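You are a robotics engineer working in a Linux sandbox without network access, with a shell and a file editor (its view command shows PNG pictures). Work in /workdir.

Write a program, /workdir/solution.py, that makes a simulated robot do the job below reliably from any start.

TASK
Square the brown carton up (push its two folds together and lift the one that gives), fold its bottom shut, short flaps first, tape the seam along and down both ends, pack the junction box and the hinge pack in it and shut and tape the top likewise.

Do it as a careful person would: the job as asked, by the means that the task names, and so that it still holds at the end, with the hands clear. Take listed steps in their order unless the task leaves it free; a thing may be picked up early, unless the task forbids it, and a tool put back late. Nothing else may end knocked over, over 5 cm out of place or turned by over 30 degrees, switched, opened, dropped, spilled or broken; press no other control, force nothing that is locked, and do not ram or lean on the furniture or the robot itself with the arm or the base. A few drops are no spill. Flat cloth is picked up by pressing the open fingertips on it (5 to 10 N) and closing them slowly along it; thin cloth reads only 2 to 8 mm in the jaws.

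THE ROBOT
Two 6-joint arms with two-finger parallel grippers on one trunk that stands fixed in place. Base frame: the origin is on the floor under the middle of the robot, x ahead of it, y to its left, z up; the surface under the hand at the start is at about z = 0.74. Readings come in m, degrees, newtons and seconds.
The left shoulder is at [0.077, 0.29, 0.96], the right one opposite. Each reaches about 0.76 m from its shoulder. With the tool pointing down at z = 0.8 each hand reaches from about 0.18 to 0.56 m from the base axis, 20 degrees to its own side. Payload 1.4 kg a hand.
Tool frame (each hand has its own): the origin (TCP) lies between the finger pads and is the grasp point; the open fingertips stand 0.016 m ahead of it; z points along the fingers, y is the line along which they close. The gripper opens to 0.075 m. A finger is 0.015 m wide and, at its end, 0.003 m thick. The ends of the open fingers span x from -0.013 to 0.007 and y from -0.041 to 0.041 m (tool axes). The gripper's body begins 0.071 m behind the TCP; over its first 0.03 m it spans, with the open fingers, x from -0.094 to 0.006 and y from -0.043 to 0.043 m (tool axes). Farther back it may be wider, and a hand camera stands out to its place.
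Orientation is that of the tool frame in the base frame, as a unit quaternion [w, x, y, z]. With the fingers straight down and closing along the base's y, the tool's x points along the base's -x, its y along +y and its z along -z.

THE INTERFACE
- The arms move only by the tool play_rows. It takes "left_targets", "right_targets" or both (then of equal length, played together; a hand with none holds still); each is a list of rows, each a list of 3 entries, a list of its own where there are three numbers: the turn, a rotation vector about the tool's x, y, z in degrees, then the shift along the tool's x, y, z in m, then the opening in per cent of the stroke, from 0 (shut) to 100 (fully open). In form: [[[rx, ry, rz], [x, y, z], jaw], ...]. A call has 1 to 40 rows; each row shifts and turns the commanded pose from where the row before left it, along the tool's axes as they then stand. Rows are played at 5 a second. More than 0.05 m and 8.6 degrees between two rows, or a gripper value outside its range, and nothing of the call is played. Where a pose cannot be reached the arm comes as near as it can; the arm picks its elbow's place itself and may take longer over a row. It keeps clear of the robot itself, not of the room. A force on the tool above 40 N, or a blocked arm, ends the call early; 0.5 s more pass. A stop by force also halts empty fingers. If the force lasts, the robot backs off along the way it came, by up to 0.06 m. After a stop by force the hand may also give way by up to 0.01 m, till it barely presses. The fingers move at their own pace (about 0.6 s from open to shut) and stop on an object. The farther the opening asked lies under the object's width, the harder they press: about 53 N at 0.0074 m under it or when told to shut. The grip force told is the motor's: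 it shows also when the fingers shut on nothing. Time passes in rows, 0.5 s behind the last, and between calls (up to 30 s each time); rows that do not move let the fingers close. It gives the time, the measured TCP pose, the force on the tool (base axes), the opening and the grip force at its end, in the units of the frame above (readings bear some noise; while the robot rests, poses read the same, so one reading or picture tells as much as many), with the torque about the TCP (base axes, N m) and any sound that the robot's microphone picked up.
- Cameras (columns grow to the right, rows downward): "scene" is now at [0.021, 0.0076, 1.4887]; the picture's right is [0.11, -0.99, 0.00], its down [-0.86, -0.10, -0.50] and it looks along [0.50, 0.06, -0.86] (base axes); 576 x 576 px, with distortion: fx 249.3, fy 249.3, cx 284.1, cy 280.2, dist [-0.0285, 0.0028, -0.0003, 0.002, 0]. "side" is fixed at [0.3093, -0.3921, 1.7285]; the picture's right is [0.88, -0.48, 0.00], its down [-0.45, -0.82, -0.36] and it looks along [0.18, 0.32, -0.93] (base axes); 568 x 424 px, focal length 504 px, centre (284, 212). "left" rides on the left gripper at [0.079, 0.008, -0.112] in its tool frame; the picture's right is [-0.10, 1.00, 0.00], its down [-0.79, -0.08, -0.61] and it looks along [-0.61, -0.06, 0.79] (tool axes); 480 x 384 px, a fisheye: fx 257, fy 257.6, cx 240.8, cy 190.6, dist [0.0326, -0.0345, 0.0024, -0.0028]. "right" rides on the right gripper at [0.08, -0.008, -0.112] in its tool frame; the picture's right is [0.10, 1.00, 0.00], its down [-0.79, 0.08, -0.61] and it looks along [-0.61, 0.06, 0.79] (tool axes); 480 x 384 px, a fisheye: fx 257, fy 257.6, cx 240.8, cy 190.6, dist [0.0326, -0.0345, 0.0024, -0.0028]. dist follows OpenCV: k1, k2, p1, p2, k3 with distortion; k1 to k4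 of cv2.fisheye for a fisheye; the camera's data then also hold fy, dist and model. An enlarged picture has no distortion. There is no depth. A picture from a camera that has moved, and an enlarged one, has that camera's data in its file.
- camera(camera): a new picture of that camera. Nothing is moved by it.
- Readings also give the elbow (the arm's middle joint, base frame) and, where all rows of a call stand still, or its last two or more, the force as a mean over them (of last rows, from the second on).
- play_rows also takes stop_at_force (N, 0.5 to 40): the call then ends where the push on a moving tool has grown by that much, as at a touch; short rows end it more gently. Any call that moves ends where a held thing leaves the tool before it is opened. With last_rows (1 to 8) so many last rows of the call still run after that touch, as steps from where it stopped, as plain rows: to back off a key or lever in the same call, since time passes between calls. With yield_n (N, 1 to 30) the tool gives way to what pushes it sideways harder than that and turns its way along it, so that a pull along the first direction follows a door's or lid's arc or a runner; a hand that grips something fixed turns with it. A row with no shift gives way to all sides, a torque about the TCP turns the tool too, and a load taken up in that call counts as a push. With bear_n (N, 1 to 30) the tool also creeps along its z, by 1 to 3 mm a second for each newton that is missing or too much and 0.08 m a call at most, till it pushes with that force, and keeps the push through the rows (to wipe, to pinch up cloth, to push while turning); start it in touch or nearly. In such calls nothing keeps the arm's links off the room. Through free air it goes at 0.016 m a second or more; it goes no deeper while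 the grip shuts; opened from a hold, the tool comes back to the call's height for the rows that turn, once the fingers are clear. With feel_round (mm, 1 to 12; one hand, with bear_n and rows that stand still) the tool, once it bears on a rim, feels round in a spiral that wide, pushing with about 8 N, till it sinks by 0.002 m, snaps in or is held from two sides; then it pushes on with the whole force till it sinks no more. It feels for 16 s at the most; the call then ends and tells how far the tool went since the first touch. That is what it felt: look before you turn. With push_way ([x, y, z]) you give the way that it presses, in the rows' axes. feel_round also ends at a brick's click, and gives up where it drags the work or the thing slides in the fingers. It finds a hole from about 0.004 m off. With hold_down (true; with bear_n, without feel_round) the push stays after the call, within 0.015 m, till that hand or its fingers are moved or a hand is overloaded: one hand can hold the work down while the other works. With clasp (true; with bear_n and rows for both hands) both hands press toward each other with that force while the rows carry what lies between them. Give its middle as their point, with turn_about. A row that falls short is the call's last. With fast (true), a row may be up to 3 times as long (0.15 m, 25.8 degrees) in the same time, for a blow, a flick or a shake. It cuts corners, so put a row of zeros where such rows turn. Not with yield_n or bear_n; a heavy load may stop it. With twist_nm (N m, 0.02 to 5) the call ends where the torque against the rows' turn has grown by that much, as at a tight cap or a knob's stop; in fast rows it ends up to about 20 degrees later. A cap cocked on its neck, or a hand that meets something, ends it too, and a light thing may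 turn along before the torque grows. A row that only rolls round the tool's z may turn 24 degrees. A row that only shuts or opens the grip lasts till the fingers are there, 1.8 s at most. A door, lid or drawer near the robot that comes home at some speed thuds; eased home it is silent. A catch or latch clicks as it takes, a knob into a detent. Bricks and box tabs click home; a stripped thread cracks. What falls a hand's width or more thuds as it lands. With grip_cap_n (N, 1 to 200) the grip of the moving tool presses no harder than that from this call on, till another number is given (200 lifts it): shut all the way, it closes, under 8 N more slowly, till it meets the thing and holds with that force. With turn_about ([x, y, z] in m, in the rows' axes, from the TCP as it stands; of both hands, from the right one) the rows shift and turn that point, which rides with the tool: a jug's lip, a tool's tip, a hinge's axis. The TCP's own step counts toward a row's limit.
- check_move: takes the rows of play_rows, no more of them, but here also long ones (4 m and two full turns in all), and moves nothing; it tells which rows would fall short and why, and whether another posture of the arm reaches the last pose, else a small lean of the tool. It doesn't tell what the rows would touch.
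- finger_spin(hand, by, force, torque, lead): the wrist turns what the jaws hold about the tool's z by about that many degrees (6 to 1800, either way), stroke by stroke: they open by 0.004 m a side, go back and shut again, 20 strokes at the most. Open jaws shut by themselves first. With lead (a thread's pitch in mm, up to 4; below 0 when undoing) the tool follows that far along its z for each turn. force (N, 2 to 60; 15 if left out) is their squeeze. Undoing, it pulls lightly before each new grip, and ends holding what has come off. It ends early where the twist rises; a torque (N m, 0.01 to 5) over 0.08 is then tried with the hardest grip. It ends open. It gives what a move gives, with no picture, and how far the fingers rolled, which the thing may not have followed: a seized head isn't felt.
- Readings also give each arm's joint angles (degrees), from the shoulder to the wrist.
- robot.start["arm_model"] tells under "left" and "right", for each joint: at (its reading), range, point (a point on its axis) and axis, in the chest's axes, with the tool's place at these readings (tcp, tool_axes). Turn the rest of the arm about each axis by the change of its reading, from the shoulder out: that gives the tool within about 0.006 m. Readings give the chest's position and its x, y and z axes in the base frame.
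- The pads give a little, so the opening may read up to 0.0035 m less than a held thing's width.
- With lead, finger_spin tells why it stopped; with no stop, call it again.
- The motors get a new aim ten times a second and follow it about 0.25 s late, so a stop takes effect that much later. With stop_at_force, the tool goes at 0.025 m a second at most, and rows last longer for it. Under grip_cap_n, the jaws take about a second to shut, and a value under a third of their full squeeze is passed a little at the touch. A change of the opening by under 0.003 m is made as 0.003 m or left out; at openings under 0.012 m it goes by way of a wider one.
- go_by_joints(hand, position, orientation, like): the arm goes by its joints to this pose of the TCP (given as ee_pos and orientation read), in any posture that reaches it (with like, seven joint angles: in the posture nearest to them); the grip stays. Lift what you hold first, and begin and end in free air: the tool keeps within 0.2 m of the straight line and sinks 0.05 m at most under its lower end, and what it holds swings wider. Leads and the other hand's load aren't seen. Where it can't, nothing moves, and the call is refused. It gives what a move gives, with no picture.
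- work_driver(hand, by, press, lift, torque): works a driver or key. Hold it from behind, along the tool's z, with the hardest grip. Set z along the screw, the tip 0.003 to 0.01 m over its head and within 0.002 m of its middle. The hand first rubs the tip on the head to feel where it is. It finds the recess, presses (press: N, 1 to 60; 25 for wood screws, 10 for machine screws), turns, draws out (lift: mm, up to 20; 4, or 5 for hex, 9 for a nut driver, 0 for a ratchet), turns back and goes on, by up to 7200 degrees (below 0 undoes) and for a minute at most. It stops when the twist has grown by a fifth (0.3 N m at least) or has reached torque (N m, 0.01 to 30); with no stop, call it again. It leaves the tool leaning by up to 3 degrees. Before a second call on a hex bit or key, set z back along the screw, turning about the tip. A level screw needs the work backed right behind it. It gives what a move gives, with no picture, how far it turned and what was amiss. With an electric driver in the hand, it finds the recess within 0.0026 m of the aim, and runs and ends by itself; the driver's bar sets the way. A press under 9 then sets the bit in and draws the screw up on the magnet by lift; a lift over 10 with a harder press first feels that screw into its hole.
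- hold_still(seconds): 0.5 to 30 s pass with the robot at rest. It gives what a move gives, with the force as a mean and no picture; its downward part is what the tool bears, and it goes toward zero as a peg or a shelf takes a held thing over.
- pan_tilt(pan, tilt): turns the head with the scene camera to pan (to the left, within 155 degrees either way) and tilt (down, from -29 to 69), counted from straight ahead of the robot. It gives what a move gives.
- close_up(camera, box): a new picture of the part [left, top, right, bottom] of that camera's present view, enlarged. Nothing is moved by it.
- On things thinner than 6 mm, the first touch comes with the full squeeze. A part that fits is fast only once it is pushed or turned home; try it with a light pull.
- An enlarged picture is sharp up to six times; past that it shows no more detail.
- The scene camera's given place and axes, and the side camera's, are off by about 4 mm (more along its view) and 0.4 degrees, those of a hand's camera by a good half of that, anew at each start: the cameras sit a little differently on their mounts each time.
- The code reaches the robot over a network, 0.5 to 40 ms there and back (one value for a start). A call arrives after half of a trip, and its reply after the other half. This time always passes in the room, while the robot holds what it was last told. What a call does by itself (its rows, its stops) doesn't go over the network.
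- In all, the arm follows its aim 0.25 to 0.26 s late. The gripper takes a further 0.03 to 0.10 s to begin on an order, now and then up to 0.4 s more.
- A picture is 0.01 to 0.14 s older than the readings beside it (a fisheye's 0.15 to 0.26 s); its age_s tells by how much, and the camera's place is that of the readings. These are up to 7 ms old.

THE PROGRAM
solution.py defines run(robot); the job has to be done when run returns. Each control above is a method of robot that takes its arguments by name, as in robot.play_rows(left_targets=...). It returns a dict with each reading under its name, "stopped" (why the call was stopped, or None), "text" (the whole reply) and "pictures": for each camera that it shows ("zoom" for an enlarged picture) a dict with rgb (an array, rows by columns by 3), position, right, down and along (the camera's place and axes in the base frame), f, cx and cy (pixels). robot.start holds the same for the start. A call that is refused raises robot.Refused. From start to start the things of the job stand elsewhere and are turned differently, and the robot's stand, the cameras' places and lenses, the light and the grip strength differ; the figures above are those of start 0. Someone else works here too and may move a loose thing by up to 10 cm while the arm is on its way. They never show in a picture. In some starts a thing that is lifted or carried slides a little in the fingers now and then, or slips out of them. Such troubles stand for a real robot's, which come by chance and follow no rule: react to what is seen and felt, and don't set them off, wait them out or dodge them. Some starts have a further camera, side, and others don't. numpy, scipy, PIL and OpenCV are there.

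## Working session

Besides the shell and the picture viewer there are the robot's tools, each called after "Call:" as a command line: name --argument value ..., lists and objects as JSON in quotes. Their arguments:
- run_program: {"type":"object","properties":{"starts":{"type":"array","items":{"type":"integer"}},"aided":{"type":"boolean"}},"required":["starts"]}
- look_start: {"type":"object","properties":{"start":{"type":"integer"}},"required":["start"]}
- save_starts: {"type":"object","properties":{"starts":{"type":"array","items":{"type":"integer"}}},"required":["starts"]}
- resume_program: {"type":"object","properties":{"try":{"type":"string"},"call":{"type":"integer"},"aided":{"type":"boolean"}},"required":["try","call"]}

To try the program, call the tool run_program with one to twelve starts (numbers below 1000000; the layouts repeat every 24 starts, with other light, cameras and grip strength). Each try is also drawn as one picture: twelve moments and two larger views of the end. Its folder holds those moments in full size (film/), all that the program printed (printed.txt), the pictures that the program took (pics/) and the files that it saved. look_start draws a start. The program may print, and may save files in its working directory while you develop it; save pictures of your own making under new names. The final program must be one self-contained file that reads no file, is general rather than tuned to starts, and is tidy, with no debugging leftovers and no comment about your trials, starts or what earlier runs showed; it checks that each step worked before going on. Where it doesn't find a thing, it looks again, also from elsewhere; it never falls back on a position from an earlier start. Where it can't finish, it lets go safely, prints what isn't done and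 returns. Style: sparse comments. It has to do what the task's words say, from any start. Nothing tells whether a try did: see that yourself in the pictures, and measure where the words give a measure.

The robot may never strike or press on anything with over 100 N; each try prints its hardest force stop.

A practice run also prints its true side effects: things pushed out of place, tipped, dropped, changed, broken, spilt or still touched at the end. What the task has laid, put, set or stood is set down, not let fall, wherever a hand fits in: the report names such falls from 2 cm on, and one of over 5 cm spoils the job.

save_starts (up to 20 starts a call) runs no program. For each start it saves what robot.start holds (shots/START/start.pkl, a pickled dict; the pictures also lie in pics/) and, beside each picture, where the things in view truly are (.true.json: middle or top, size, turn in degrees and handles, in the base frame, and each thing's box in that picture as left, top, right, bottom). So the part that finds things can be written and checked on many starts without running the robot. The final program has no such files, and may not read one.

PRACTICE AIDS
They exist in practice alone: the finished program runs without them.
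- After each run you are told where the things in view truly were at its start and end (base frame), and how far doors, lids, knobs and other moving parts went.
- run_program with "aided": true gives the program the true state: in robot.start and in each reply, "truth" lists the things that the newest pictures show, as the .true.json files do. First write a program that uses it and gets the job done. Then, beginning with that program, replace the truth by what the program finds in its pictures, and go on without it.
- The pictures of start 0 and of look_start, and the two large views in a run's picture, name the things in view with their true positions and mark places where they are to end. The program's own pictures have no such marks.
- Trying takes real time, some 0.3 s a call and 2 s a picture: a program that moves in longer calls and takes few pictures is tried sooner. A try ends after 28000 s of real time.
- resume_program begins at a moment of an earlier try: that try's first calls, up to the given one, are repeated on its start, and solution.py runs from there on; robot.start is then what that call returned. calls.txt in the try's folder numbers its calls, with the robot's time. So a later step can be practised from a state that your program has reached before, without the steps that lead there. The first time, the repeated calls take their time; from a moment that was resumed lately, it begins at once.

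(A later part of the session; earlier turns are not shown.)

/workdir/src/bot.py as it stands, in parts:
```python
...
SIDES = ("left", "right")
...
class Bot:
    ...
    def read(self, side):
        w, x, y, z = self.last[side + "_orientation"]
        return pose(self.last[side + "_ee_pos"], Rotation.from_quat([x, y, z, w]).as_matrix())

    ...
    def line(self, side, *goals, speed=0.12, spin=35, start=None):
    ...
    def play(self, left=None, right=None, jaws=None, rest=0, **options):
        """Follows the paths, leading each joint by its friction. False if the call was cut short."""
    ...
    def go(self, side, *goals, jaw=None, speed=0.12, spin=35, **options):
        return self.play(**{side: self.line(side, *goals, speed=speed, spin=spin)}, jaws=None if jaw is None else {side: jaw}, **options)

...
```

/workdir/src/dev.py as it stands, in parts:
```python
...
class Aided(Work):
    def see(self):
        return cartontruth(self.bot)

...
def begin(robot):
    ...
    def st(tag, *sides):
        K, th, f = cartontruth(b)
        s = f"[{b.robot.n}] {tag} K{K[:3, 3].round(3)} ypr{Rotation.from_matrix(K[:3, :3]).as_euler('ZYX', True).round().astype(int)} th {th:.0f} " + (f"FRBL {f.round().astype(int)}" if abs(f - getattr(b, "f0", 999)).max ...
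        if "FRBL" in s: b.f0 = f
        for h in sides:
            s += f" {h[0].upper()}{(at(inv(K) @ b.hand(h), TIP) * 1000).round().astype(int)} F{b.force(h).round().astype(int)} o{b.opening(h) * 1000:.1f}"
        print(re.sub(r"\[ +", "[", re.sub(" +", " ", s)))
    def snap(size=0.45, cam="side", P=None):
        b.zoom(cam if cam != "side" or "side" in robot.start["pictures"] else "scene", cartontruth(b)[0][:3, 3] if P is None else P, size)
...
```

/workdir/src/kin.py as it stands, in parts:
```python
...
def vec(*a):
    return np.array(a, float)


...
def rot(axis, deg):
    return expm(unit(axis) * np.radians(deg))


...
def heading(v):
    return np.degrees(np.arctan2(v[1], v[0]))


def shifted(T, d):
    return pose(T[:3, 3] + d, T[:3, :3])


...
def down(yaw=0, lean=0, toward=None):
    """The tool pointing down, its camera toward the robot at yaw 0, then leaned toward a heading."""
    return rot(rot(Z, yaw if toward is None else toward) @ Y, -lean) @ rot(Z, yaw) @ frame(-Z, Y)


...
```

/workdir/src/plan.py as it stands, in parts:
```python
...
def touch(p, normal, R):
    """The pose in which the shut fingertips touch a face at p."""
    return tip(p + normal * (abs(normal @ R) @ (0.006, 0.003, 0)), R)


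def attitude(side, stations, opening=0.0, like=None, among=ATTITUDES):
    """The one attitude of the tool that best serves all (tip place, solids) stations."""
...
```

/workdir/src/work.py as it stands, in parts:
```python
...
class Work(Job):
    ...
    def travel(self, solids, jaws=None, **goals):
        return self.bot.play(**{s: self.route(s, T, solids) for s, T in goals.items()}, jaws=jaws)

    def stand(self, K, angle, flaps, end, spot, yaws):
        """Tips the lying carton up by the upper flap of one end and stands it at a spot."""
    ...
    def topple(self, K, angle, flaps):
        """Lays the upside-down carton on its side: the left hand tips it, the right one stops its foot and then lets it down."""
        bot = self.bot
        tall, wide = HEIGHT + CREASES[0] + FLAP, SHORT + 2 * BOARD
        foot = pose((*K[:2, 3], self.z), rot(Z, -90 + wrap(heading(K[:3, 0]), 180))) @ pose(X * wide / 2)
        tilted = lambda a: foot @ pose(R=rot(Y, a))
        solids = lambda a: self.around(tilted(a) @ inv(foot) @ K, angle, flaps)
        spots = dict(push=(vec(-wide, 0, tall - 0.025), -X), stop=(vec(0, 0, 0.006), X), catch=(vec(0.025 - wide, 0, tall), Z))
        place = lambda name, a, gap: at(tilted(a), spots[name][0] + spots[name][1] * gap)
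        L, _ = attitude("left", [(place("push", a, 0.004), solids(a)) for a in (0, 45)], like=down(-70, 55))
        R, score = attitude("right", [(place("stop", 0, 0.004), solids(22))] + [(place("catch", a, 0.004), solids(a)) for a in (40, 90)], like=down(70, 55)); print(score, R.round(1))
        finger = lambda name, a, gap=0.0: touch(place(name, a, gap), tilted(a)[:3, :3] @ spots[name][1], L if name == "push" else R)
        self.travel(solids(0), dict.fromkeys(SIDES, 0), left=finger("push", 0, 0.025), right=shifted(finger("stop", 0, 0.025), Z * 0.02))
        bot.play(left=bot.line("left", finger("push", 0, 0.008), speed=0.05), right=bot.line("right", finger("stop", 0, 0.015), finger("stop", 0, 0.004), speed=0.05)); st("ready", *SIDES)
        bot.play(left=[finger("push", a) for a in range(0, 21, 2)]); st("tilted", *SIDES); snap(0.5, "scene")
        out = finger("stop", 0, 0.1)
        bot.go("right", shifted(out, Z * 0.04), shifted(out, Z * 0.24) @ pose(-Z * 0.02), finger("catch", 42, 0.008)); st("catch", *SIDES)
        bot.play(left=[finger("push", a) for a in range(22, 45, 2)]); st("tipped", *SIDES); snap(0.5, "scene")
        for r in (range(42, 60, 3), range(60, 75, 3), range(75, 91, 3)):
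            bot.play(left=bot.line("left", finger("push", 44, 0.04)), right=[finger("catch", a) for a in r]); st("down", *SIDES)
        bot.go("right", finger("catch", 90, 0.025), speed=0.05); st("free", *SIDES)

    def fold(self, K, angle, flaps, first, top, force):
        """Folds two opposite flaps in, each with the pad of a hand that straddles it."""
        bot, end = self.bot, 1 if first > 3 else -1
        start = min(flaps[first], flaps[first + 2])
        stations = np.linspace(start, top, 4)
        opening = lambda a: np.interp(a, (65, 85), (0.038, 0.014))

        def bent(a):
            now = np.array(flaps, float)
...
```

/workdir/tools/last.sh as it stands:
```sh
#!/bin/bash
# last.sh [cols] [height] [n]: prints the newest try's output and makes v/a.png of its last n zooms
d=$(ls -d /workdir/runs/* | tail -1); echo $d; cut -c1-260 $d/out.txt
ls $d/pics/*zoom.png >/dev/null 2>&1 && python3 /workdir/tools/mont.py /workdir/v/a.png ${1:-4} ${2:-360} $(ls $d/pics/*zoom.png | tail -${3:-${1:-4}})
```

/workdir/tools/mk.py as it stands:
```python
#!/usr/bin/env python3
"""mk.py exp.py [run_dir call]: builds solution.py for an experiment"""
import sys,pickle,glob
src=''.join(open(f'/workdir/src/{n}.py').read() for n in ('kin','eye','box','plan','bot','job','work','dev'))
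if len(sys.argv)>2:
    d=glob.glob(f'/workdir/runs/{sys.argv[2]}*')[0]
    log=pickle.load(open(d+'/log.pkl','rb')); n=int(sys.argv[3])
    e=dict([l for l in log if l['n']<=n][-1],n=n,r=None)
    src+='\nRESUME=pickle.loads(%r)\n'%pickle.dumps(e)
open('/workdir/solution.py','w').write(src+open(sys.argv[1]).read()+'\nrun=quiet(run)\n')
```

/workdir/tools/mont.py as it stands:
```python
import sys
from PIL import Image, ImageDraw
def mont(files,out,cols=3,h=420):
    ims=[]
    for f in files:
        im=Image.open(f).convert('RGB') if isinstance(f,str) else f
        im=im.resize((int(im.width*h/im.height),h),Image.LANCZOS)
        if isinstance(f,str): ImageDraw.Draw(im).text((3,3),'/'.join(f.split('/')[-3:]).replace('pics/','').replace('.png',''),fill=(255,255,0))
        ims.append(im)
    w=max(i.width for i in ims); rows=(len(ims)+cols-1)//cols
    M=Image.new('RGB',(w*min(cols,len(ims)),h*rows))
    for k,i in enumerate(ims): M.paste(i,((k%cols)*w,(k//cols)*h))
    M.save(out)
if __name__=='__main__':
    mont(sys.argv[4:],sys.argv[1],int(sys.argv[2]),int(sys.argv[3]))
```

Call:
resume_program --try "074_start10" --call 284 --aided true

```text
start 10: the program ran to its end; ended at 557 s after 37 calls; force stops 0; side effects: none; picture: runs/078_start10/film.png
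truly, at the start (base frame, m): brown carton middle [0.485, -0.015, 0.75], turned -84.0 degrees; junction box middle [0.399, 0.188, 0.769], turned -84.0 degrees; brown carton inside top [0.446, -0.019, 0.822], turned -84.0 degrees; hinge pack middle [0.544, 0.283, 0.765], turned 23.0 degrees; brown carton right bottom flap middle [0.425, -0.192, 0.753], turned to -0.0 degrees (shut 90.0, open 0.0); red tape gun middle [0.555, -0.399, 0.777], turned 6.0 degrees; brown carton back bottom flap middle [0.418, -0.162, 0.759], turned to 0.0 degrees (shut 90.0, open 0.0); brown carton back wall middle [0.499, -0.154, 0.759], turned to 178.0 degrees (shut 90.0, open 0.0)
truly, at the end (base frame, m): brown carton middle [0.43, -0.113, 0.75], turned -11.0 degrees; junction box middle [0.392, 0.347, 0.769], turned -85.0 degrees; brown carton inside top [0.422, -0.152, 0.822], turned -11.0 degrees; hinge pack middle [0.544, 0.283, 0.765], turned 23.0 degrees; brown carton back wall middle [0.435, -0.114, 0.894], turned to 92.1 degrees (shut 90.0, open 0.0); brown carton back bottom flap middle [0.426, -0.158, 0.858], turned to 90.5 degrees (shut 90.0, open 0.0); brown carton left bottom flap middle [0.359, -0.141, 0.821], turned to 91.2 degrees (shut 90.0, open 0.0); brown carton right bottom flap middle [0.49, -0.162, 0.823], turned to 98.5 degrees (shut 90.0, open 0.0); brown carton back top flap middle [0.451, -0.034, 0.893], turned to 0.9 degrees (shut 90.0, open 0.0); brown carton front bottom flap middle [0.421, -0.158, 0.786], turned to 90.3 degrees (shut 90.0, open 0.0); brown carton left wall middle [0.332, -0.093, 0.822], turned to 87.9 degrees (shut 90.0, open 0.0); brown carton left top flap middle [0.347, -0.017, 0.822], turned to -1.1 degrees (shut 90.0, open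 0.0); brown carton front top flap middle [0.446, -0.033, 0.751], turned to 1.2 degrees (shut 90.0, open 0.0); red tape gun middle [0.555, -0.404, 0.777], turned 7.0 degrees
truly, parts that move: brown carton right bottom flap turns from 90 (shut) to 0 (open) degrees: -0 at the start, -0 to 100.1 on the way, 98.5 at the end; brown carton back bottom flap turns from 90 (shut) to 0 (open) degrees: 0 at the start, 0 to 90.6 on the way, 90.5 at the end; brown carton back wall turns from 90 (shut) to 0 (open) degrees: 178 at the start, 92 to 178 on the way, 92.1 at the end; brown carton right wall turns from 90 (shut) to 0 (open) degrees: 87.9 at the start, 87.9 to 88 on the way, 87.9 at the end; brown carton left wall turns from 90 (shut) to 0 (open) degrees: 87.9 at the start, 87.9 to 88 on the way, 87.9 at the end; brown carton right top flap turns from 90 (shut) to 0 (open) degrees: 1.4 at the start, 1.4 to 1.4 on the way, 1.4 at the end; brown carton left top flap turns from 90 (shut) to 0 (open) degrees: -1.1 at the start, -1.1 to -1.1 on the way, -1.1 at the end; brown carton left bottom flap turns from 90 (shut) to 0 (open) degrees: 92.2 at the start, 91.2 to 92.2 on the way, 91.2 at the end
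```

```bash
cd /workdir && sed -i 's/FRBL {f.round().astype(int)}"/" + (f"FRBL {f.round().astype(int)}" if abs(f - getattr(b, "f0", 999)).max() > 2.5 else "")\n        if "FRBL" in s: b.f0 = f/' src/dev.py; tools/last.sh 4 400 | sed 's/FRBL \[[^]]*\]//'
```

```text
/workdir/runs/078_start10
  att left 1.0 [ 0.4 -0.7 -0.5] [-0.   0.5 -0.8]
  att right 0.54 [ 0.   1.  -0.2] [-0.2 -0.2 -1. ]
[286] ready K[0.453 -0.021 0.865] ypr[-64 0 -90] th 88  L[-132 -19 -41] F[0 -1 2] o0.0 R[130 -11 41] F[-4 2 1] o0.0
[287] turned -42 K[0.446 -0.016 0.865] ypr[-40 0 -90] th 88  L[-125 -20 -34] F[2 -3 -1] o0.0 R[142 -19 37] F[-5 0 1] o0.0
  att left 1.0 [ 0.2 -1.  -0.2] [-0.3  0.1 -0.9]
  att right 1.0 [ 0.2  0.9 -0.3] [-0.8  0.3  0.5]
[288] ready K[0.446 -0.016 0.865] ypr[-40 0 -90] th 88  L[-59 -16 101] F[0 0 1] o0.0 R[56 -23 -98] F[2 -1 -1] o0.0
[289] turned 48 K[0.447 -0.007 0.865] ypr[48 0 -90] th 88  L[-64 -20 96] F[2 -2 -2] o0.0 R[49 -21 -113] F[-6 0 1] o0.0
  margin left 44.0
  margin right 8.0
[290] ready K[0.447 -0.007 0.865] ypr[48 0 -90] th 88  L[106 -15 95] F[0 0 1] o74.6 R[-124 -16 -78] F[1 -1 2] o74.6
[291] clamped K[0.444 -0.011 0.865] ypr[46 0 -90] th 88  L[77 -20 62] F[-3 4 0] o74.9 R[-79 -21 -47] F[1 -4 1] o74.9
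[292] moved K[0.453 -0.037 0.865] ypr[63 0 -90] th 88  L[79 -21 64] F[4 2 0] o74.9 R[-76 -18 -52] F[-4 -1 0] o74.9
[293] centred -108 [0.45 -0.03 0. ] K[0.45 -0.036 0.865] ypr[65 0 -90] th 88  L[111 -17 103] F[3 -1 0] o74.6 R[-106 -18 -95] F[-5 1 0] o74.6
  margin left 45.0
  margin right 8.0
[294] ready K[0.45 -0.036 0.865] ypr[65 0 -90] th 88  L[113 -18 90] F[-4 0 0] o74.6 R[-124 -21 -78] F[3 -1 0] o74.6
[295] clamped K[0.445 -0.039 0.865] ypr[62 0 -90] th 88  L[78 -22 53] F[-2 3 -1] o74.9 R[-78 -20 -50] F[4 -2 1] o74.9
[296] moved K[0.449 -0.032 0.865] ypr[66 0 -90] th 88  L[80 -22 53] F[4 -1 1] o74.9 R[-77 -20 -52] F[-5 -3 0] o74.9
[297] centred -108 [0.45 -0.03 0. ] K[0.447 -0.032 0.865] ypr[67 0 -90] th 88  L[111 -16 95] F[3 -1 -1] o74.6 R[-114 -16 -97] F[-5 2 -2] o74.6
  margin left 28.0
  margin right 20.0
[298] ready K[0.447 -0.032 0.865] ypr[67 0 -90] th 88  L[115 -18 89] F[-2 0 0] o74.6 R[-126 -18 -77] F[3 -1 1] o74.6
[299] clamped K[0.442 -0.034 0.865] ypr[63 0 -90] th 88  L[79 -24 51] F[-3 3 0] o74.9 R[-78 -20 -51] F[4 -2 -1] o74.9
[300] moved K[0.445 0.04 0.865] ypr[29 0 -90] th 88  L[79 -18 58] F[-2 1 -1] o74.9 R[-76 -21 -47] F[-2 -2 0] o74.9
[301] centred -150 [0.45 0.04 0. ] K[0.444 0.04 0.865] ypr[30 0 -90] th 88  L[115 -17 94] F[-5 -1 0] o74.6 R[-113 -18 -87] F[3 2 -1] o74.6
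  att left 1.0 [ 0.2 -0.9 -0.3] [-0.2  0.3 -0.9]
  att right 1.0 [-0.1  0.9 -0.3] [-0.  -0.3 -0.9]
[302] ready K[0.444 0.04 0.865] ypr[30 0 -90] th 88  L[52 -19 102] F[2 0 -1] o0.0 R[-52 -18 -103] F[-4 1 0] o0.0
[303] turned 5 K[0.444 0.041 0.865] ypr[6 0 -90] th 88  L[58 -19 97] F[-4 -2 0] o0.0 R[-52 -22 -99] F[-1 1 -1] o0.0
0.6635490377763638 [[-1.  -0.   0.1]
 [ 0.   0.5  0.9]
 [-0.1  0.9 -0.5]]
[305] ready K[0.444 0.041 0.865] ypr[6 0 -90] th 88  L[-2 -22 86] F[1 1 1] o0.0 R[2 112 -84] F[0 0 2] o0.0
[306] tilted K[0.449 0.001 0.88 ] ypr[7 0 -75] th 88  L[-2 -29 71] F[0 0 -2] o0.0 R[2 112 -73] F[0 -2 1] o0.0
[309] catch K[0.449 0.001 0.88 ] ypr[7 0 -76] th 88  L[-1 -30 71] F[0 1 -2] o0.0 R[-2 -91 -39] F[6 1 0] o0.0
[310] tipped K[0.457 -0.065 0.884] ypr[7 0 -48] th 88  L[-2 -21 80] F[-3 1 0] o0.0 R[1 -51 55] F[5 -1 -1] o0.0
[312] down K[0.461 -0.095 0.873] ypr[7 0 -35] th 88  L[-1 24 152] F[-1 0 -1] o0.0 R[3 -50 52] F[-3 0 0] o0.0
[313] down K[0.43 -0.119 0.822] ypr[-19 0 0] th 88  L[-27 128 161] F[0 0 -2] o0.0 R[49 -19 93] F[-4 2 -1] o0.0
[314] down K[0.427 -0.127 0.826] ypr[-19 0 6] th 88  L[-27 152 142] F[0 0 -2] o0.0 R[60 -36 75] F[-5 3 6] o0.0
[315] free K[0.422 -0.149 0.832] ypr[-12 0 16] th 88  L[-10 196 101] F[-1 0 -2] o0.0 R[66 -38 75] F[-4 2 5] o0.0
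stand -0.24 left (0, -45, 1) -80.0
[318] in K[0.43 -0.113 0.822] ypr[-11 0 0] th 88  L[0 26 98] F[-3 2 0] o49.6
[319] raised K[0.43 -0.113 0.822] ypr[-11 0 0] th 88  L[2 -76 130] F[-3 4 0] o49.6
[320] pinch K[0.43 -0.113 0.822] ypr[-11 0 0] th 88  L[3 -74 128] F[-3 4 0] o0.0
Traceback (most recent call last):
  File "solution.py", line 998, in run
    fn(robot)
    ~~^^^^^^^
  File "solution.py", line 1102, in run
    j.stand(*j.see(),1,vec(0.44,-0.03,j.z),[-108,-130,-150,-170])
    ~~~~~~~^^^^^^^^^^^^^^^^^^^^^^^^^^^^^^^^^^^^^^^^^^^^^^^^^^^^^^
  File "solution.py", line 693, in stand
    if bot.opening(side) < 0.001: snap(); raise Halt("missed")
                                          ^^^^^^^^^^^^^^^^^^^^
<run_path>.Halt: missed
```

View /workdir/v/a.png

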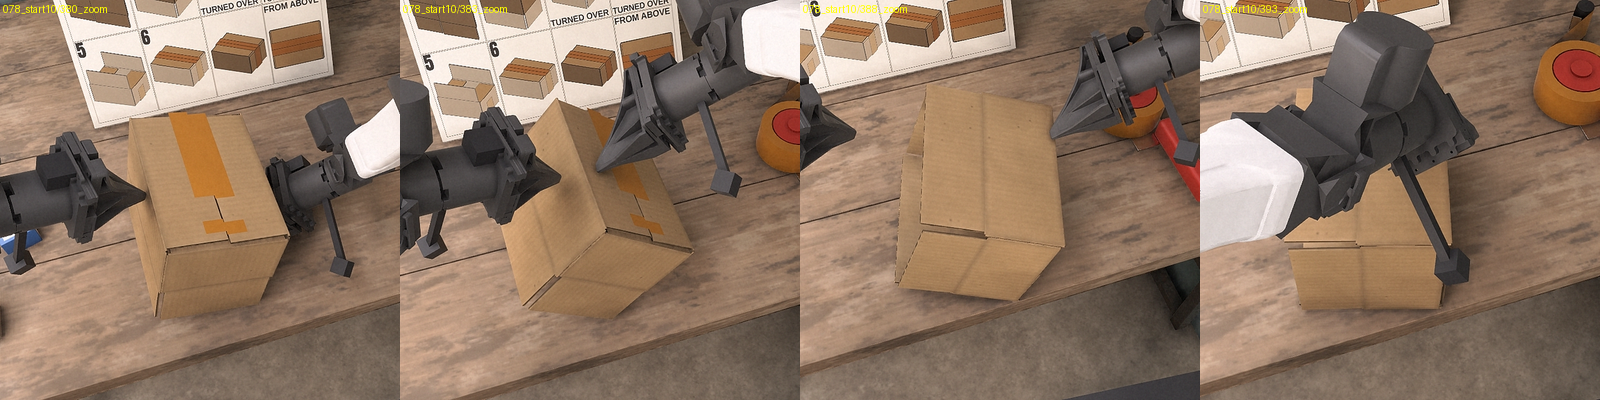

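```bash
cd /workdir && python3 - <<'E'
s=open('src/work.py').read()
a=s.index('''        R, score = attitude("right", [(place("stop"'''); b=s.index("    def fold(self")
new='''        R, score = attitude("right", [(place("stop", 0, 0.004), solids(20))], like=down(70, 58) @ rot(Z, -90)); print(score, R.round(1))
        level = np.array([rot(tilted(68)[:3, 2], spin) @ down(heading(-foot[:3, 0]), lean) for spin in (0, -15, 15, -30, 30, -45, 45) for lean in (45, 35, 25)])
        C, score = attitude("right", [(place("catch", a, 0.01), solids(a)) for a in (40, 75)], 0.05, like=level[0], among=level); print(score, C.round(1))
        finger = lambda name, a, gap=0.0: touch(place(name, a, gap), tilted(a)[:3, :3] @ spots[name][1], dict(push=L, stop=R, catch=C)[name])
        self.travel(solids(0), dict.fromkeys(SIDES, 0), left=finger("push", 0, 0.025), right=shifted(finger("stop", 0, 0.025), Z * 0.02))
        bot.play(left=bot.line("left", finger("push", 0, 0.008), speed=0.05), right=bot.line("right", finger("stop", 0, 0.015), finger("stop", 0, 0.004), speed=0.05)); st("ready", *SIDES)
        bot.play(left=[finger("push", a) for a in range(0, 23, 2)]); st("tilted", *SIDES)
        out = shifted(finger("stop", 0, 0.11), Z * 0.04)
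        bot.go("right", out, shifted(out, Z * 0.19), shifted(finger("catch", 60), Z * 0.05), finger("catch", 42, 0.008), jaw=66); st("catch", *SIDES)
        bot.play(left=[finger("push", a) for a in range(24, 45, 2)]); st("tipped", *SIDES); snap(0.5, "scene")
        for r in (range(42, 60, 3), range(60, 76, 3)):
            bot.play(left=bot.line("left", finger("push", 44, 0.04)), right=[finger("catch", a) for a in r]); st("down", *SIDES)
        bot.go("right", shifted(finger("catch", 75), foot[:3, 0] * 0.08 + Z * 0.01)); st("free", *SIDES)

'''
s=s[:a]+new+s[b:]
open('src/work.py','w').write(s)
E
cat > exp/e46.py <<'E'

def run(robot):
    b,j=begin(robot)
    j.topple(*j.see())
    snap(0.5,"scene")
    j.stand(*j.see(),1,vec(0.44,-0.03,j.z),[-108,-130,-150,-170])
    snap(0.5,"scene")
E
python3 tools/mk.py exp/e46.py 078 303
```

```text
(no output)
```

Call:
resume_program --try "078_start10" --call 303 --aided true

```text
start 10: the program ran to its end; ended at 570 s after 21 calls; force stops 0; side effects: none; picture: runs/079_start10/film.png
truly, at the start (base frame, m): brown carton middle [0.485, -0.015, 0.75], turned -84.0 degrees; junction box middle [0.399, 0.188, 0.769], turned -84.0 degrees; brown carton inside top [0.446, -0.019, 0.822], turned -84.0 degrees; hinge pack middle [0.544, 0.283, 0.765], turned 23.0 degrees; brown carton right bottom flap middle [0.425, -0.192, 0.753], turned to -0.0 degrees (shut 90.0, open 0.0); red tape gun middle [0.555, -0.399, 0.777], turned 6.0 degrees; brown carton back bottom flap middle [0.418, -0.162, 0.759], turned to 0.0 degrees (shut 90.0, open 0.0); brown carton back wall middle [0.499, -0.154, 0.759], turned to 178.0 degrees (shut 90.0, open 0.0)
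truly, at the end (base frame, m): brown carton middle [0.369, 0.032, 0.796], turned 54.0 degrees; junction box middle [0.392, 0.347, 0.769], turned -85.0 degrees; hinge pack middle [0.544, 0.283, 0.765], turned 23.0 degrees; brown carton back top flap middle [0.488, -0.049, 0.877], turned to 0.0 degrees (shut 90.0, open 0.0); brown carton left top flap middle [0.368, -0.092, 0.873], turned to -1.1 degrees (shut 90.0, open 0.0); brown carton back wall middle [0.488, -0.049, 0.796], turned to 92.1 degrees (shut 90.0, open 0.0); brown carton right top flap middle [0.488, 0.073, 0.873], turned to 1.2 degrees (shut 90.0, open 0.0); brown carton front top flap middle [0.37, 0.031, 0.877], turned to 1.7 degrees (shut 90.0, open 0.0); brown carton left wall middle [0.368, -0.091, 0.796], turned to 87.9 degrees (shut 90.0, open 0.0); brown carton back bottom flap middle [0.459, -0.028, 0.75], turned to 90.4 degrees (shut 90.0, open 0.0); brown carton right wall middle [0.488, 0.074, 0.796], turned to 87.9 degrees (shut 90.0, open 0.0); brown carton left bottom flap middle [0.388, -0.062, 0.754], turned to 90.5 degrees (shut 90.0, open 0.0); brown carton right bottom flap middle [0.468, 0.044, 0.758], turned to 97.1 degrees (shut 90.0, open 0.0); brown carton front bottom flap middle [0.398, 0.011, 0.75], turned to 90.3 degrees (shut 90.0, open 0.0); red tape gun middle [0.555, -0.404, 0.777], turned 7.0 degrees; leaflet middle [0.829, -0.04, 0.881], turned -84.0 degrees
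truly, parts that move: brown carton right bottom flap turns from 90 (shut) to 0 (open) degrees: -0 at the start, -0 to 100.1 on the way, 97.1 at the end; brown carton back bottom flap turns from 90 (shut) to 0 (open) degrees: 0 at the start, 0 to 90.6 on the way, 90.4 at the end; brown carton back wall turns from 90 (shut) to 0 (open) degrees: 178 at the start, 92 to 178 on the way, 92.1 at the end; brown carton right wall turns from 90 (shut) to 0 (open) degrees: 87.9 at the start, 87.9 to 88 on the way, 87.9 at the end; brown carton left wall turns from 90 (shut) to 0 (open) degrees: 87.9 at the start, 87.9 to 88 on the way, 87.9 at the end; brown carton right top flap turns from 90 (shut) to 0 (open) degrees: 1.4 at the start, 1.2 to 1.4 on the way, 1.2 at the end; brown carton left top flap turns from 90 (shut) to 0 (open) degrees: -1.1 at the start, -1.1 to -1.1 on the way, -1.1 at the end; brown carton left bottom flap turns from 90 (shut) to 0 (open) degrees: 92.2 at the start, 90.5 to 92.2 on the way, 90.5 at the end
```

```bash
cd /workdir && tools/last.sh 3 400
```

```text
/workdir/runs/079_start10
0.6795131008981524 [[-1.  -0.1  0.2]
 [ 0.1  0.5  0.8]
 [-0.2  0.8 -0.5]]
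1.0 [[ 0.3 -0.9  0.1]
 [-0.8 -0.2  0.6]
 [-0.5 -0.2 -0.8]]
[305] ready K[0.444 0.041 0.865] ypr[6 0 -90] th 88 FRBL [90 100 90 92 0 1 1 -1] L[-2 -22 86] F[0 0 2] o0.0 R[3 111 -81] F[-3 -1 4] o0.0
[306] tilted K[0.449 -0.003 0.881] ypr[7 0 -73] th 88 L[0 -32 71] F[-2 0 -1] o0.0 R[3 111 -73] F[-2 -2 3] o0.0
[307] catch K[0.449 0.006 0.884] ypr[2 0 -62] th 88 FRBL [90 100 90 91 3 1 1 -1] L[2 -34 71] F[-1 1 2] o0.0 R[5 -92 -22] F[0 -1 1] o49.0
[308] tipped K[0.425 -0.068 0.822] ypr[-17 0 0] th 88 L[9 53 129] F[-3 1 1] o0.0 R[28 21 134] F[0 0 1] o49.0
[311] down K[0.425 -0.068 0.822] ypr[-17 0 0] th 88 L[-3 82 160] F[-2 -1 -2] o0.0 R[47 -26 116] F[4 1 0] o49.0
[312] down K[0.425 -0.068 0.822] ypr[-17 0 0] th 88 L[-3 82 160] F[-1 0 -2] o0.0 R[72 -77 87] F[1 1 1] o49.0
[313] free K[0.425 -0.068 0.822] ypr[-17 0 0] th 88 L[-3 82 160] F[-1 0 -2] o0.0 R[105 -150 97] F[-4 1 -2] o49.0
stand 0.7 left (0, -15, 1) -40.0
[316] in K[0.425 -0.068 0.822] ypr[-17 0 0] th 88 L[1 84 68] F[4 0 0] o49.6
[317] raised K[0.417 -0.095 0.833] ypr[-17 0 20] th 88 L[2 58 88] F[-1 0 -1] o49.6
[318] pinch K[0.423 -0.095 0.837] ypr[-16 -1 31] th 88 L[0 71 74] F[0 0 -1] o2.6
[319] over K[0.409 0.005 0.856] ypr[49 -1 62] th 88 L[-3 70 78] F[-3 2 -2] o2.6
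[320] down K[0.409 0.01 0.83 ] ypr[50 -2 63] th 88 L[-3 70 78] F[0 -1 0] o2.6
[321] loose K[0.416 0.006 0.818] ypr[50 0 69] th 88 L[-7 91 71] F[0 0 1] o22.7
[322] stood K[0.427 -0.011 0.796] ypr[54 0 90] th 88 L[-8 83 90] F[-4 4 0] o33.6
[323] free K[0.427 -0.011 0.796] ypr[54 0 90] th 88 L[-7 134 92] F[0 0 -2] o44.5
```

View /workdir/v/a.png

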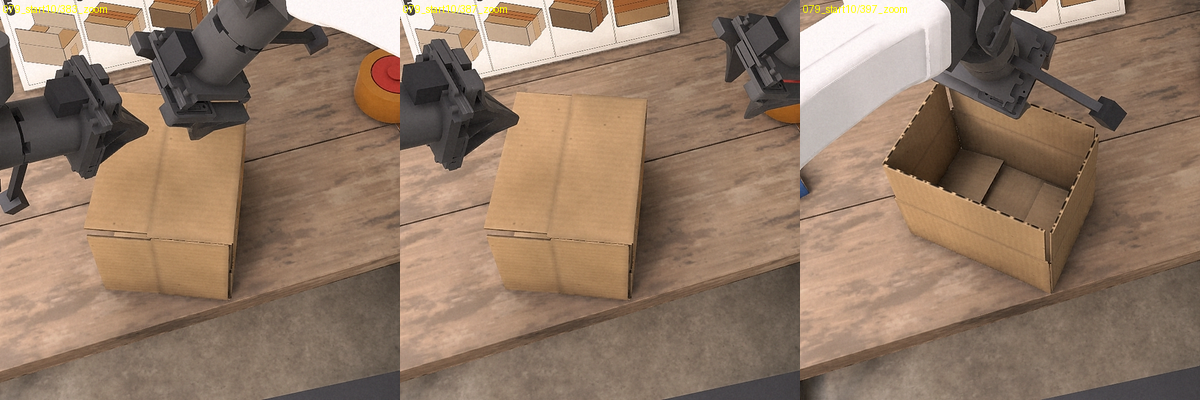

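```bash
cd /workdir; ls; wc -l src/*.py; cat src/kin.py src/eye.py src/box.py
```

```text
exp
pics
runs
shots
solution.py
src
start0
tools
v
  123 src/bot.py
   21 src/box.py
  190 src/dev.py
  113 src/eye.py
   49 src/job.py
  144 src/kin.py
  107 src/plan.py
  347 src/work.py
 1094 total
import numpy as np
import cv2
from scipy.spatial.transform import Rotation
from scipy.optimize import least_squares

X, Y, Z = np.eye(3)
BASE = {"left": np.array([0.06, 0.3, 0.96]), "right": np.array([0.06, -0.3, 0.96])}
UPPER, FORE, FORE_BEND, WRIST = 0.264, np.hypot(0.245, 0.06), np.arctan2(0.06, 0.245), 0.074
REACH = UPPER + FORE - 0.006
TCP = np.array([0.044, 0.0, 0.1663])
LOW = np.radians([-148, -88, -66, -88, -88, -118])
HIGH = np.radians([148, 118, 85, 88, 88, 118])
FLANGE = np.array([[0.0, 0, 1], [0, 1, 0], [-1, 0, 0]])


def vec(*a):
    return np.array(a, float)


def unit(v):
    v = np.asarray(v, float)
    return v / np.linalg.norm(v)


def expm(w):
    return cv2.Rodrigues(np.asarray(w, float))[0]


def logm(R):
    return Rotation.from_matrix(R).as_rotvec()


def rot(axis, deg):
    return expm(unit(axis) * np.radians(deg))


def pose(p=(0, 0, 0), R=None):
    T = np.eye(4)
    T[:3, 3] = p
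    if R is not None:
        T[:3, :3] = R
    return T


def inv(T):
    return pose(-T[:3, :3].T @ T[:3, 3], T[:3, :3].T)


def at(T, p):
    return np.asarray(p, float) @ T[:3, :3].T + T[:3, 3]


def heading(v):
    return np.degrees(np.arctan2(v[1], v[0]))


def shifted(T, d):
    return pose(T[:3, 3] + d, T[:3, :3])


def blend(A, B, t):
    R = A[:3, :3] @ expm(t * logm(A[:3, :3].T @ B[:3, :3]))
    return pose(A[:3, 3] + t * (B[:3, 3] - A[:3, 3]), R)


def frame(z, y):
    z = unit(z)
    x = unit(np.cross(y, z))
    return np.column_stack([x, np.cross(z, x), z])


def wrap(deg, period=360):
    return (deg + period / 2) % period - period / 2


def chain(side, q):
    """Joint origins, joint axes and the tool pose at joint angles q."""
    R = expm(Z * q[0])
    p = BASE[side]
    points, axes = [p], [Z]
    for step, axis, angle in (((0.02, 0, 0), Y, q[1]), ((0, 0, UPPER), Y, q[2]), ((0.245, 0, 0.06), Y, q[3]),
                              ((WRIST, 0, 0), -Z, q[4]), ((0, 0, 0), X, q[5])):
        p = p + R @ step
        points.append(p)
        axes.append(R @ axis)
        R = R @ expm(axis * angle)
    R = R @ FLANGE
    return np.array(points), np.array(axes), pose(p + R @ TCP, R)


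def fk(side, q):
    return chain(side, q)[2]


def ik(side, T):
    """Elbow-up joint angles for tool poses, and their least distance from a limit in degrees."""
    w = T[..., :3, 3] - T[..., :3, :3] @ TCP - BASE[side]
    yaw = np.arctan2(w[..., 1], w[..., 0])
    R, c, s = T[..., :3, :3] @ FLANGE.T, np.cos(yaw)[..., None], np.sin(yaw)[..., None]
    ahead, aside = c * R[..., 0, :] + s * R[..., 1, :], c * R[..., 1, :] - s * R[..., 0, :]
    pitch = (np.arctan2(-R[..., 2, 0], ahead[..., 0]) + np.pi / 2) % (2 * np.pi) - np.pi / 2
    swing = -np.arcsin(np.clip(aside[..., 0], -1, 1))
    roll = np.arctan2(-aside[..., 2], aside[..., 1])
    r = np.hypot(w[..., 0], w[..., 1]) - 0.02 - WRIST * np.cos(pitch)
    h = w[..., 2] + WRIST * np.sin(pitch)
    d = np.hypot(r, h)
    elbow = np.arccos(np.clip((np.minimum(d, REACH) ** 2 - UPPER ** 2 - FORE ** 2) / (2 * UPPER * FORE), -1, 1))
    q2 = np.arctan2(r, h) - np.arctan2(FORE * np.sin(elbow), UPPER + FORE * np.cos(elbow))
    q3 = elbow + FORE_BEND - np.pi / 2
    q = np.stack([yaw, q2, q3, pitch - q2 - q3, swing, roll], -1)
    off_trunk = np.maximum(BASE[side][0] + (r + 0.02) * np.cos(yaw) - 0.2, h - 0.02)
    return q, np.minimum(np.degrees(np.minimum(q - LOW, HIGH - q)).min(-1), np.minimum(REACH - d, off_trunk) * 500)


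STIFF = vec(75, 75, 75, 9, 9, 9)
TIP = vec(0, 0, 0.016)


def tip(p, R, point=TIP):
    return pose(p - R @ point, R)


def levers(side, q, point):
    points, axes, T = chain(side, q)
    return np.cross(axes, at(T, point) - points)


def pressing(side, T, force, point=TIP):
    """The command that makes the soft joints exert `force` at a tool point while the tool stays at T."""
    q = ik(side, T)[0]
    return fk(side, q + levers(side, q, point) @ force / STIFF)


def droop(q):
    return vec(0, 0, 0, 0.018 * np.cos(q[1:4].sum()), 0, 0)


def down(yaw=0, lean=0, toward=None):
    """The tool pointing down, its camera toward the robot at yaw 0, then leaned toward a heading."""
    return rot(rot(Z, yaw if toward is None else toward) @ Y, -lean) @ rot(Z, yaw) @ frame(-Z, Y)


def arc(radius, deg):
    return radius * np.cos(np.radians(deg)), radius * np.sin(np.radians(deg))


def view(cam):
    return pose(cam["position"], frame(cam["along"], cam["down"]))


def placed(cam, T):
    return dict(cam, position=T[:3, 3], right=T[:3, 0], down=T[:3, 1], along=T[:3, 2])


def project(cam, P):
    x, y, z = np.moveaxis(at(inv(view(cam)), P), -1, 0)
    if cam.get("model") == "fisheye":
        r = np.hypot(x, y) + 1e-12
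        t = np.minimum(np.arctan2(r, z), 1.3)
        s = t * np.polyval([*cam["dist"][::-1], 1], t * t) / r
        x, y = x * s, y * s
    else:
        x, y = x / z, y / z
        if "dist" in cam:
            k1, k2, p1, p2, k3 = cam["dist"]
            r = x * x + y * y
            s = np.polyval([k3, k2, k1, 1], r)
            x, y = x * s + 2 * p1 * x * y + p2 * (r + 2 * x * x), y * s + p1 * (r + 2 * y * y) + 2 * p2 * x * y
    return np.stack([cam["cx"] + cam["f"] * x, cam["cy"] + cam.get("fy", cam["f"]) * y], -1) - 0.5


def sample(cam, P, image=None):
    """The picture's colours at a grid of points, and where it shows them."""
    uv = project(cam, P).astype(np.float32)
    image = cam["rgb"] if image is None else image
    h, w = image.shape[:2]
    seen = (uv[..., 0] > 1) & (uv[..., 0] < w - 2) & (uv[..., 1] > 1) & (uv[..., 1] < h - 2)
    if cam.get("model") == "fisheye":
        seen &= np.hypot(uv[..., 0] - cam["cx"], uv[..., 1] - cam["cy"]) < cam["f"]
    return cv2.remap(image, uv[..., 0], uv[..., 1], cv2.INTER_LINEAR, borderMode=cv2.BORDER_REPLICATE), seen


CELL = 0.00125
CORNER = vec(0.1, -0.85)


def grid(z):
    x, y = np.meshgrid(CORNER[0] + CELL * np.arange(680), CORNER[1] + CELL * np.arange(1120), indexing="ij")
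    return np.stack([x, y, np.full_like(x, z)], -1)


def mosaic(cams, z):
    G = grid(z)
    top = np.zeros(G.shape, np.uint8)
    for cam in cams:
        image, seen = sample(cam, G)
        top[seen] = image[seen]
    return top


def grain(rgb):
    g = np.log(rgb.astype(np.float32).sum(-1) + 20)
    return np.clip(cv2.GaussianBlur(g, (0, 0), 1.2) - cv2.GaussianBlur(g, (0, 0), 5), -0.08, 0.08)


def nudged(T, d):
    return pose(T[:3, 3] + d[:3], expm(d[3:6]) @ T[:3, :3])


def locate(cam, top, z, usable, reaches=(44, 8, 3)):
    """Matches a hand picture to the table's grain: the camera as it truly stands, table points and their pixels."""
    G, ref, half = grid(z), grain(top), 16
    for reach in reaches:
        image, seen = sample(cam, G)
        ray = G - cam["position"]
        seen &= np.linalg.norm(ray, axis=-1) < 2.2 * abs(ray[0, 0, 2])
        good = cv2.erode((seen & usable).astype(np.uint8), np.ones((2 * half, 2 * half), np.uint8))
        mine, m = grain(image), half + reach
        a, b = [], []
        for i in range(m, G.shape[0] - m, 14):
            for j in range(m, G.shape[1] - m, 14):
                if not good[i, j]:
                    continue
                score = cv2.matchTemplate(ref[i - m:i + m + 1, j - m:j + m + 1], mine[i - half:i + half + 1, j - half:j + half + 1], cv2.TM_CCOEFF_NORMED)
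                p, q = np.unravel_index(score.argmax(), score.shape)
                if score[p, q] > (0.55 if reach > 10 else 0.75) and 0 < p < 2 * reach and 0 < q < 2 * reach:
                    peak = [(s[2] - s[0]) / (4 * s[1] - 2 * s[0] - 2 * s[2] + 1e-9) for s in (score[p - 1:p + 2, q], score[p, q - 1:q + 2])]
                    a.append(G[i, j])
                    b.append(G[i, j] + CELL * vec(p - reach + peak[0], q - reach + peak[1], 0))
        if len(a) < 15:
            return None
        a, b = np.array(a), np.array(b)
        keep = cv2.findHomography(a[:, :2] * 1000, b[:, :2] * 1000, cv2.RANSAC, 3 if reach > 10 else 1.2)[1].ravel() > 0
        if keep.sum() < 15:
            return None
        points, pixels, V = b[keep], project(cam, a[keep]), view(cam)
        fit = least_squares(lambda d: np.r_[(project(placed(cam, nudged(V, d)), points) - pixels).ravel(), d[:3] * 50, d[3:] * 10], np.zeros(6), loss="soft_l1")
        cam = placed(cam, nudged(V, fit.x))
    return cam, points, pixels


def calibrate(scene, z, shots):
    """Fits the scene camera's place, the table's height, the joints' offsets and the hand cameras' mounts to matched pictures."""
    spread = np.r_[[0.004] * 3, [0.007] * 3, 0.01, ([0.012, 0.012, 0.02, 0.05, 0.04, 0.05] + [0.002] * 3 + [0.004] * 3) * 2,
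                   ([0.001] * 3 + [0.006] * 3) * len(shots)]

    def errors(x):
        out, eye = [x / spread], scene["position"] + x[:3]
        for i, (side, q, mount, cam, points, pixels) in enumerate(shots):
            arm, some = x[7 + 12 * SIDES.index(side):], slice(None, None, len(points) // 30 + 1)
            ray = (points[some] - scene["position"]) @ expm(x[3:6]).T
            T = nudged(fk(side, q + arm[:6] + droop(q)), x[31 + 6 * i:]) @ nudged(mount, arm[6:])
            out.append((project(placed(cam, T), eye + ray * (z + x[6] - eye[2]) / ray[:, 2:]) - pixels[some]).ravel() / 0.35)
        return np.concatenate(out)

    x = least_squares(errors, np.zeros(len(spread)), x_scale=spread, loss="soft_l1", f_scale=3, max_nfev=12).x
    return placed(scene, nudged(view(scene), x)), z + x[6], dict(left=x[7:19], right=x[19:31])


LONG, SHORT, FLAP, BOARD = 0.2, 0.14, 0.0714, 0.0035
CREASES = (0.0456, 0.0418)
HEIGHT = CREASES[0] + BOARD / 2


def boards(angle, flaps):
    """The carton's walls, bottom flaps and top flaps as (pose, half sizes); x runs along a long wall, y from bottom to top."""
    c, s = arc(SHORT, angle)
    a, b = vec(-LONG / 2, 0, -SHORT / 2), vec(LONG / 2, 0, -SHORT / 2)
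    ring = [a, b, b + vec(c, 0, s), a + vec(c, 0, s), a]
    walls, lids = [], []
    for i in range(4):
        along = unit(ring[i + 1] - ring[i])
        W = pose((ring[i] + ring[i + 1]) / 2, frame(np.cross(along, Y), Y)) @ pose(-Z * BOARD / 2)
        walls.append((W, vec((LONG, SHORT)[i % 2] / 2, CREASES[i % 2], BOARD / 2)))
    for i, bend in enumerate(flaps):
        (W, half), end = walls[i % 4], 1 if i > 3 else -1
        lids.append((W @ pose(Y * end * half[1], rot(X, end * bend)) @ pose(Y * end * FLAP / 2), vec(half[0] - 0.003, FLAP / 2, BOARD / 2)))
    return walls + lids
```

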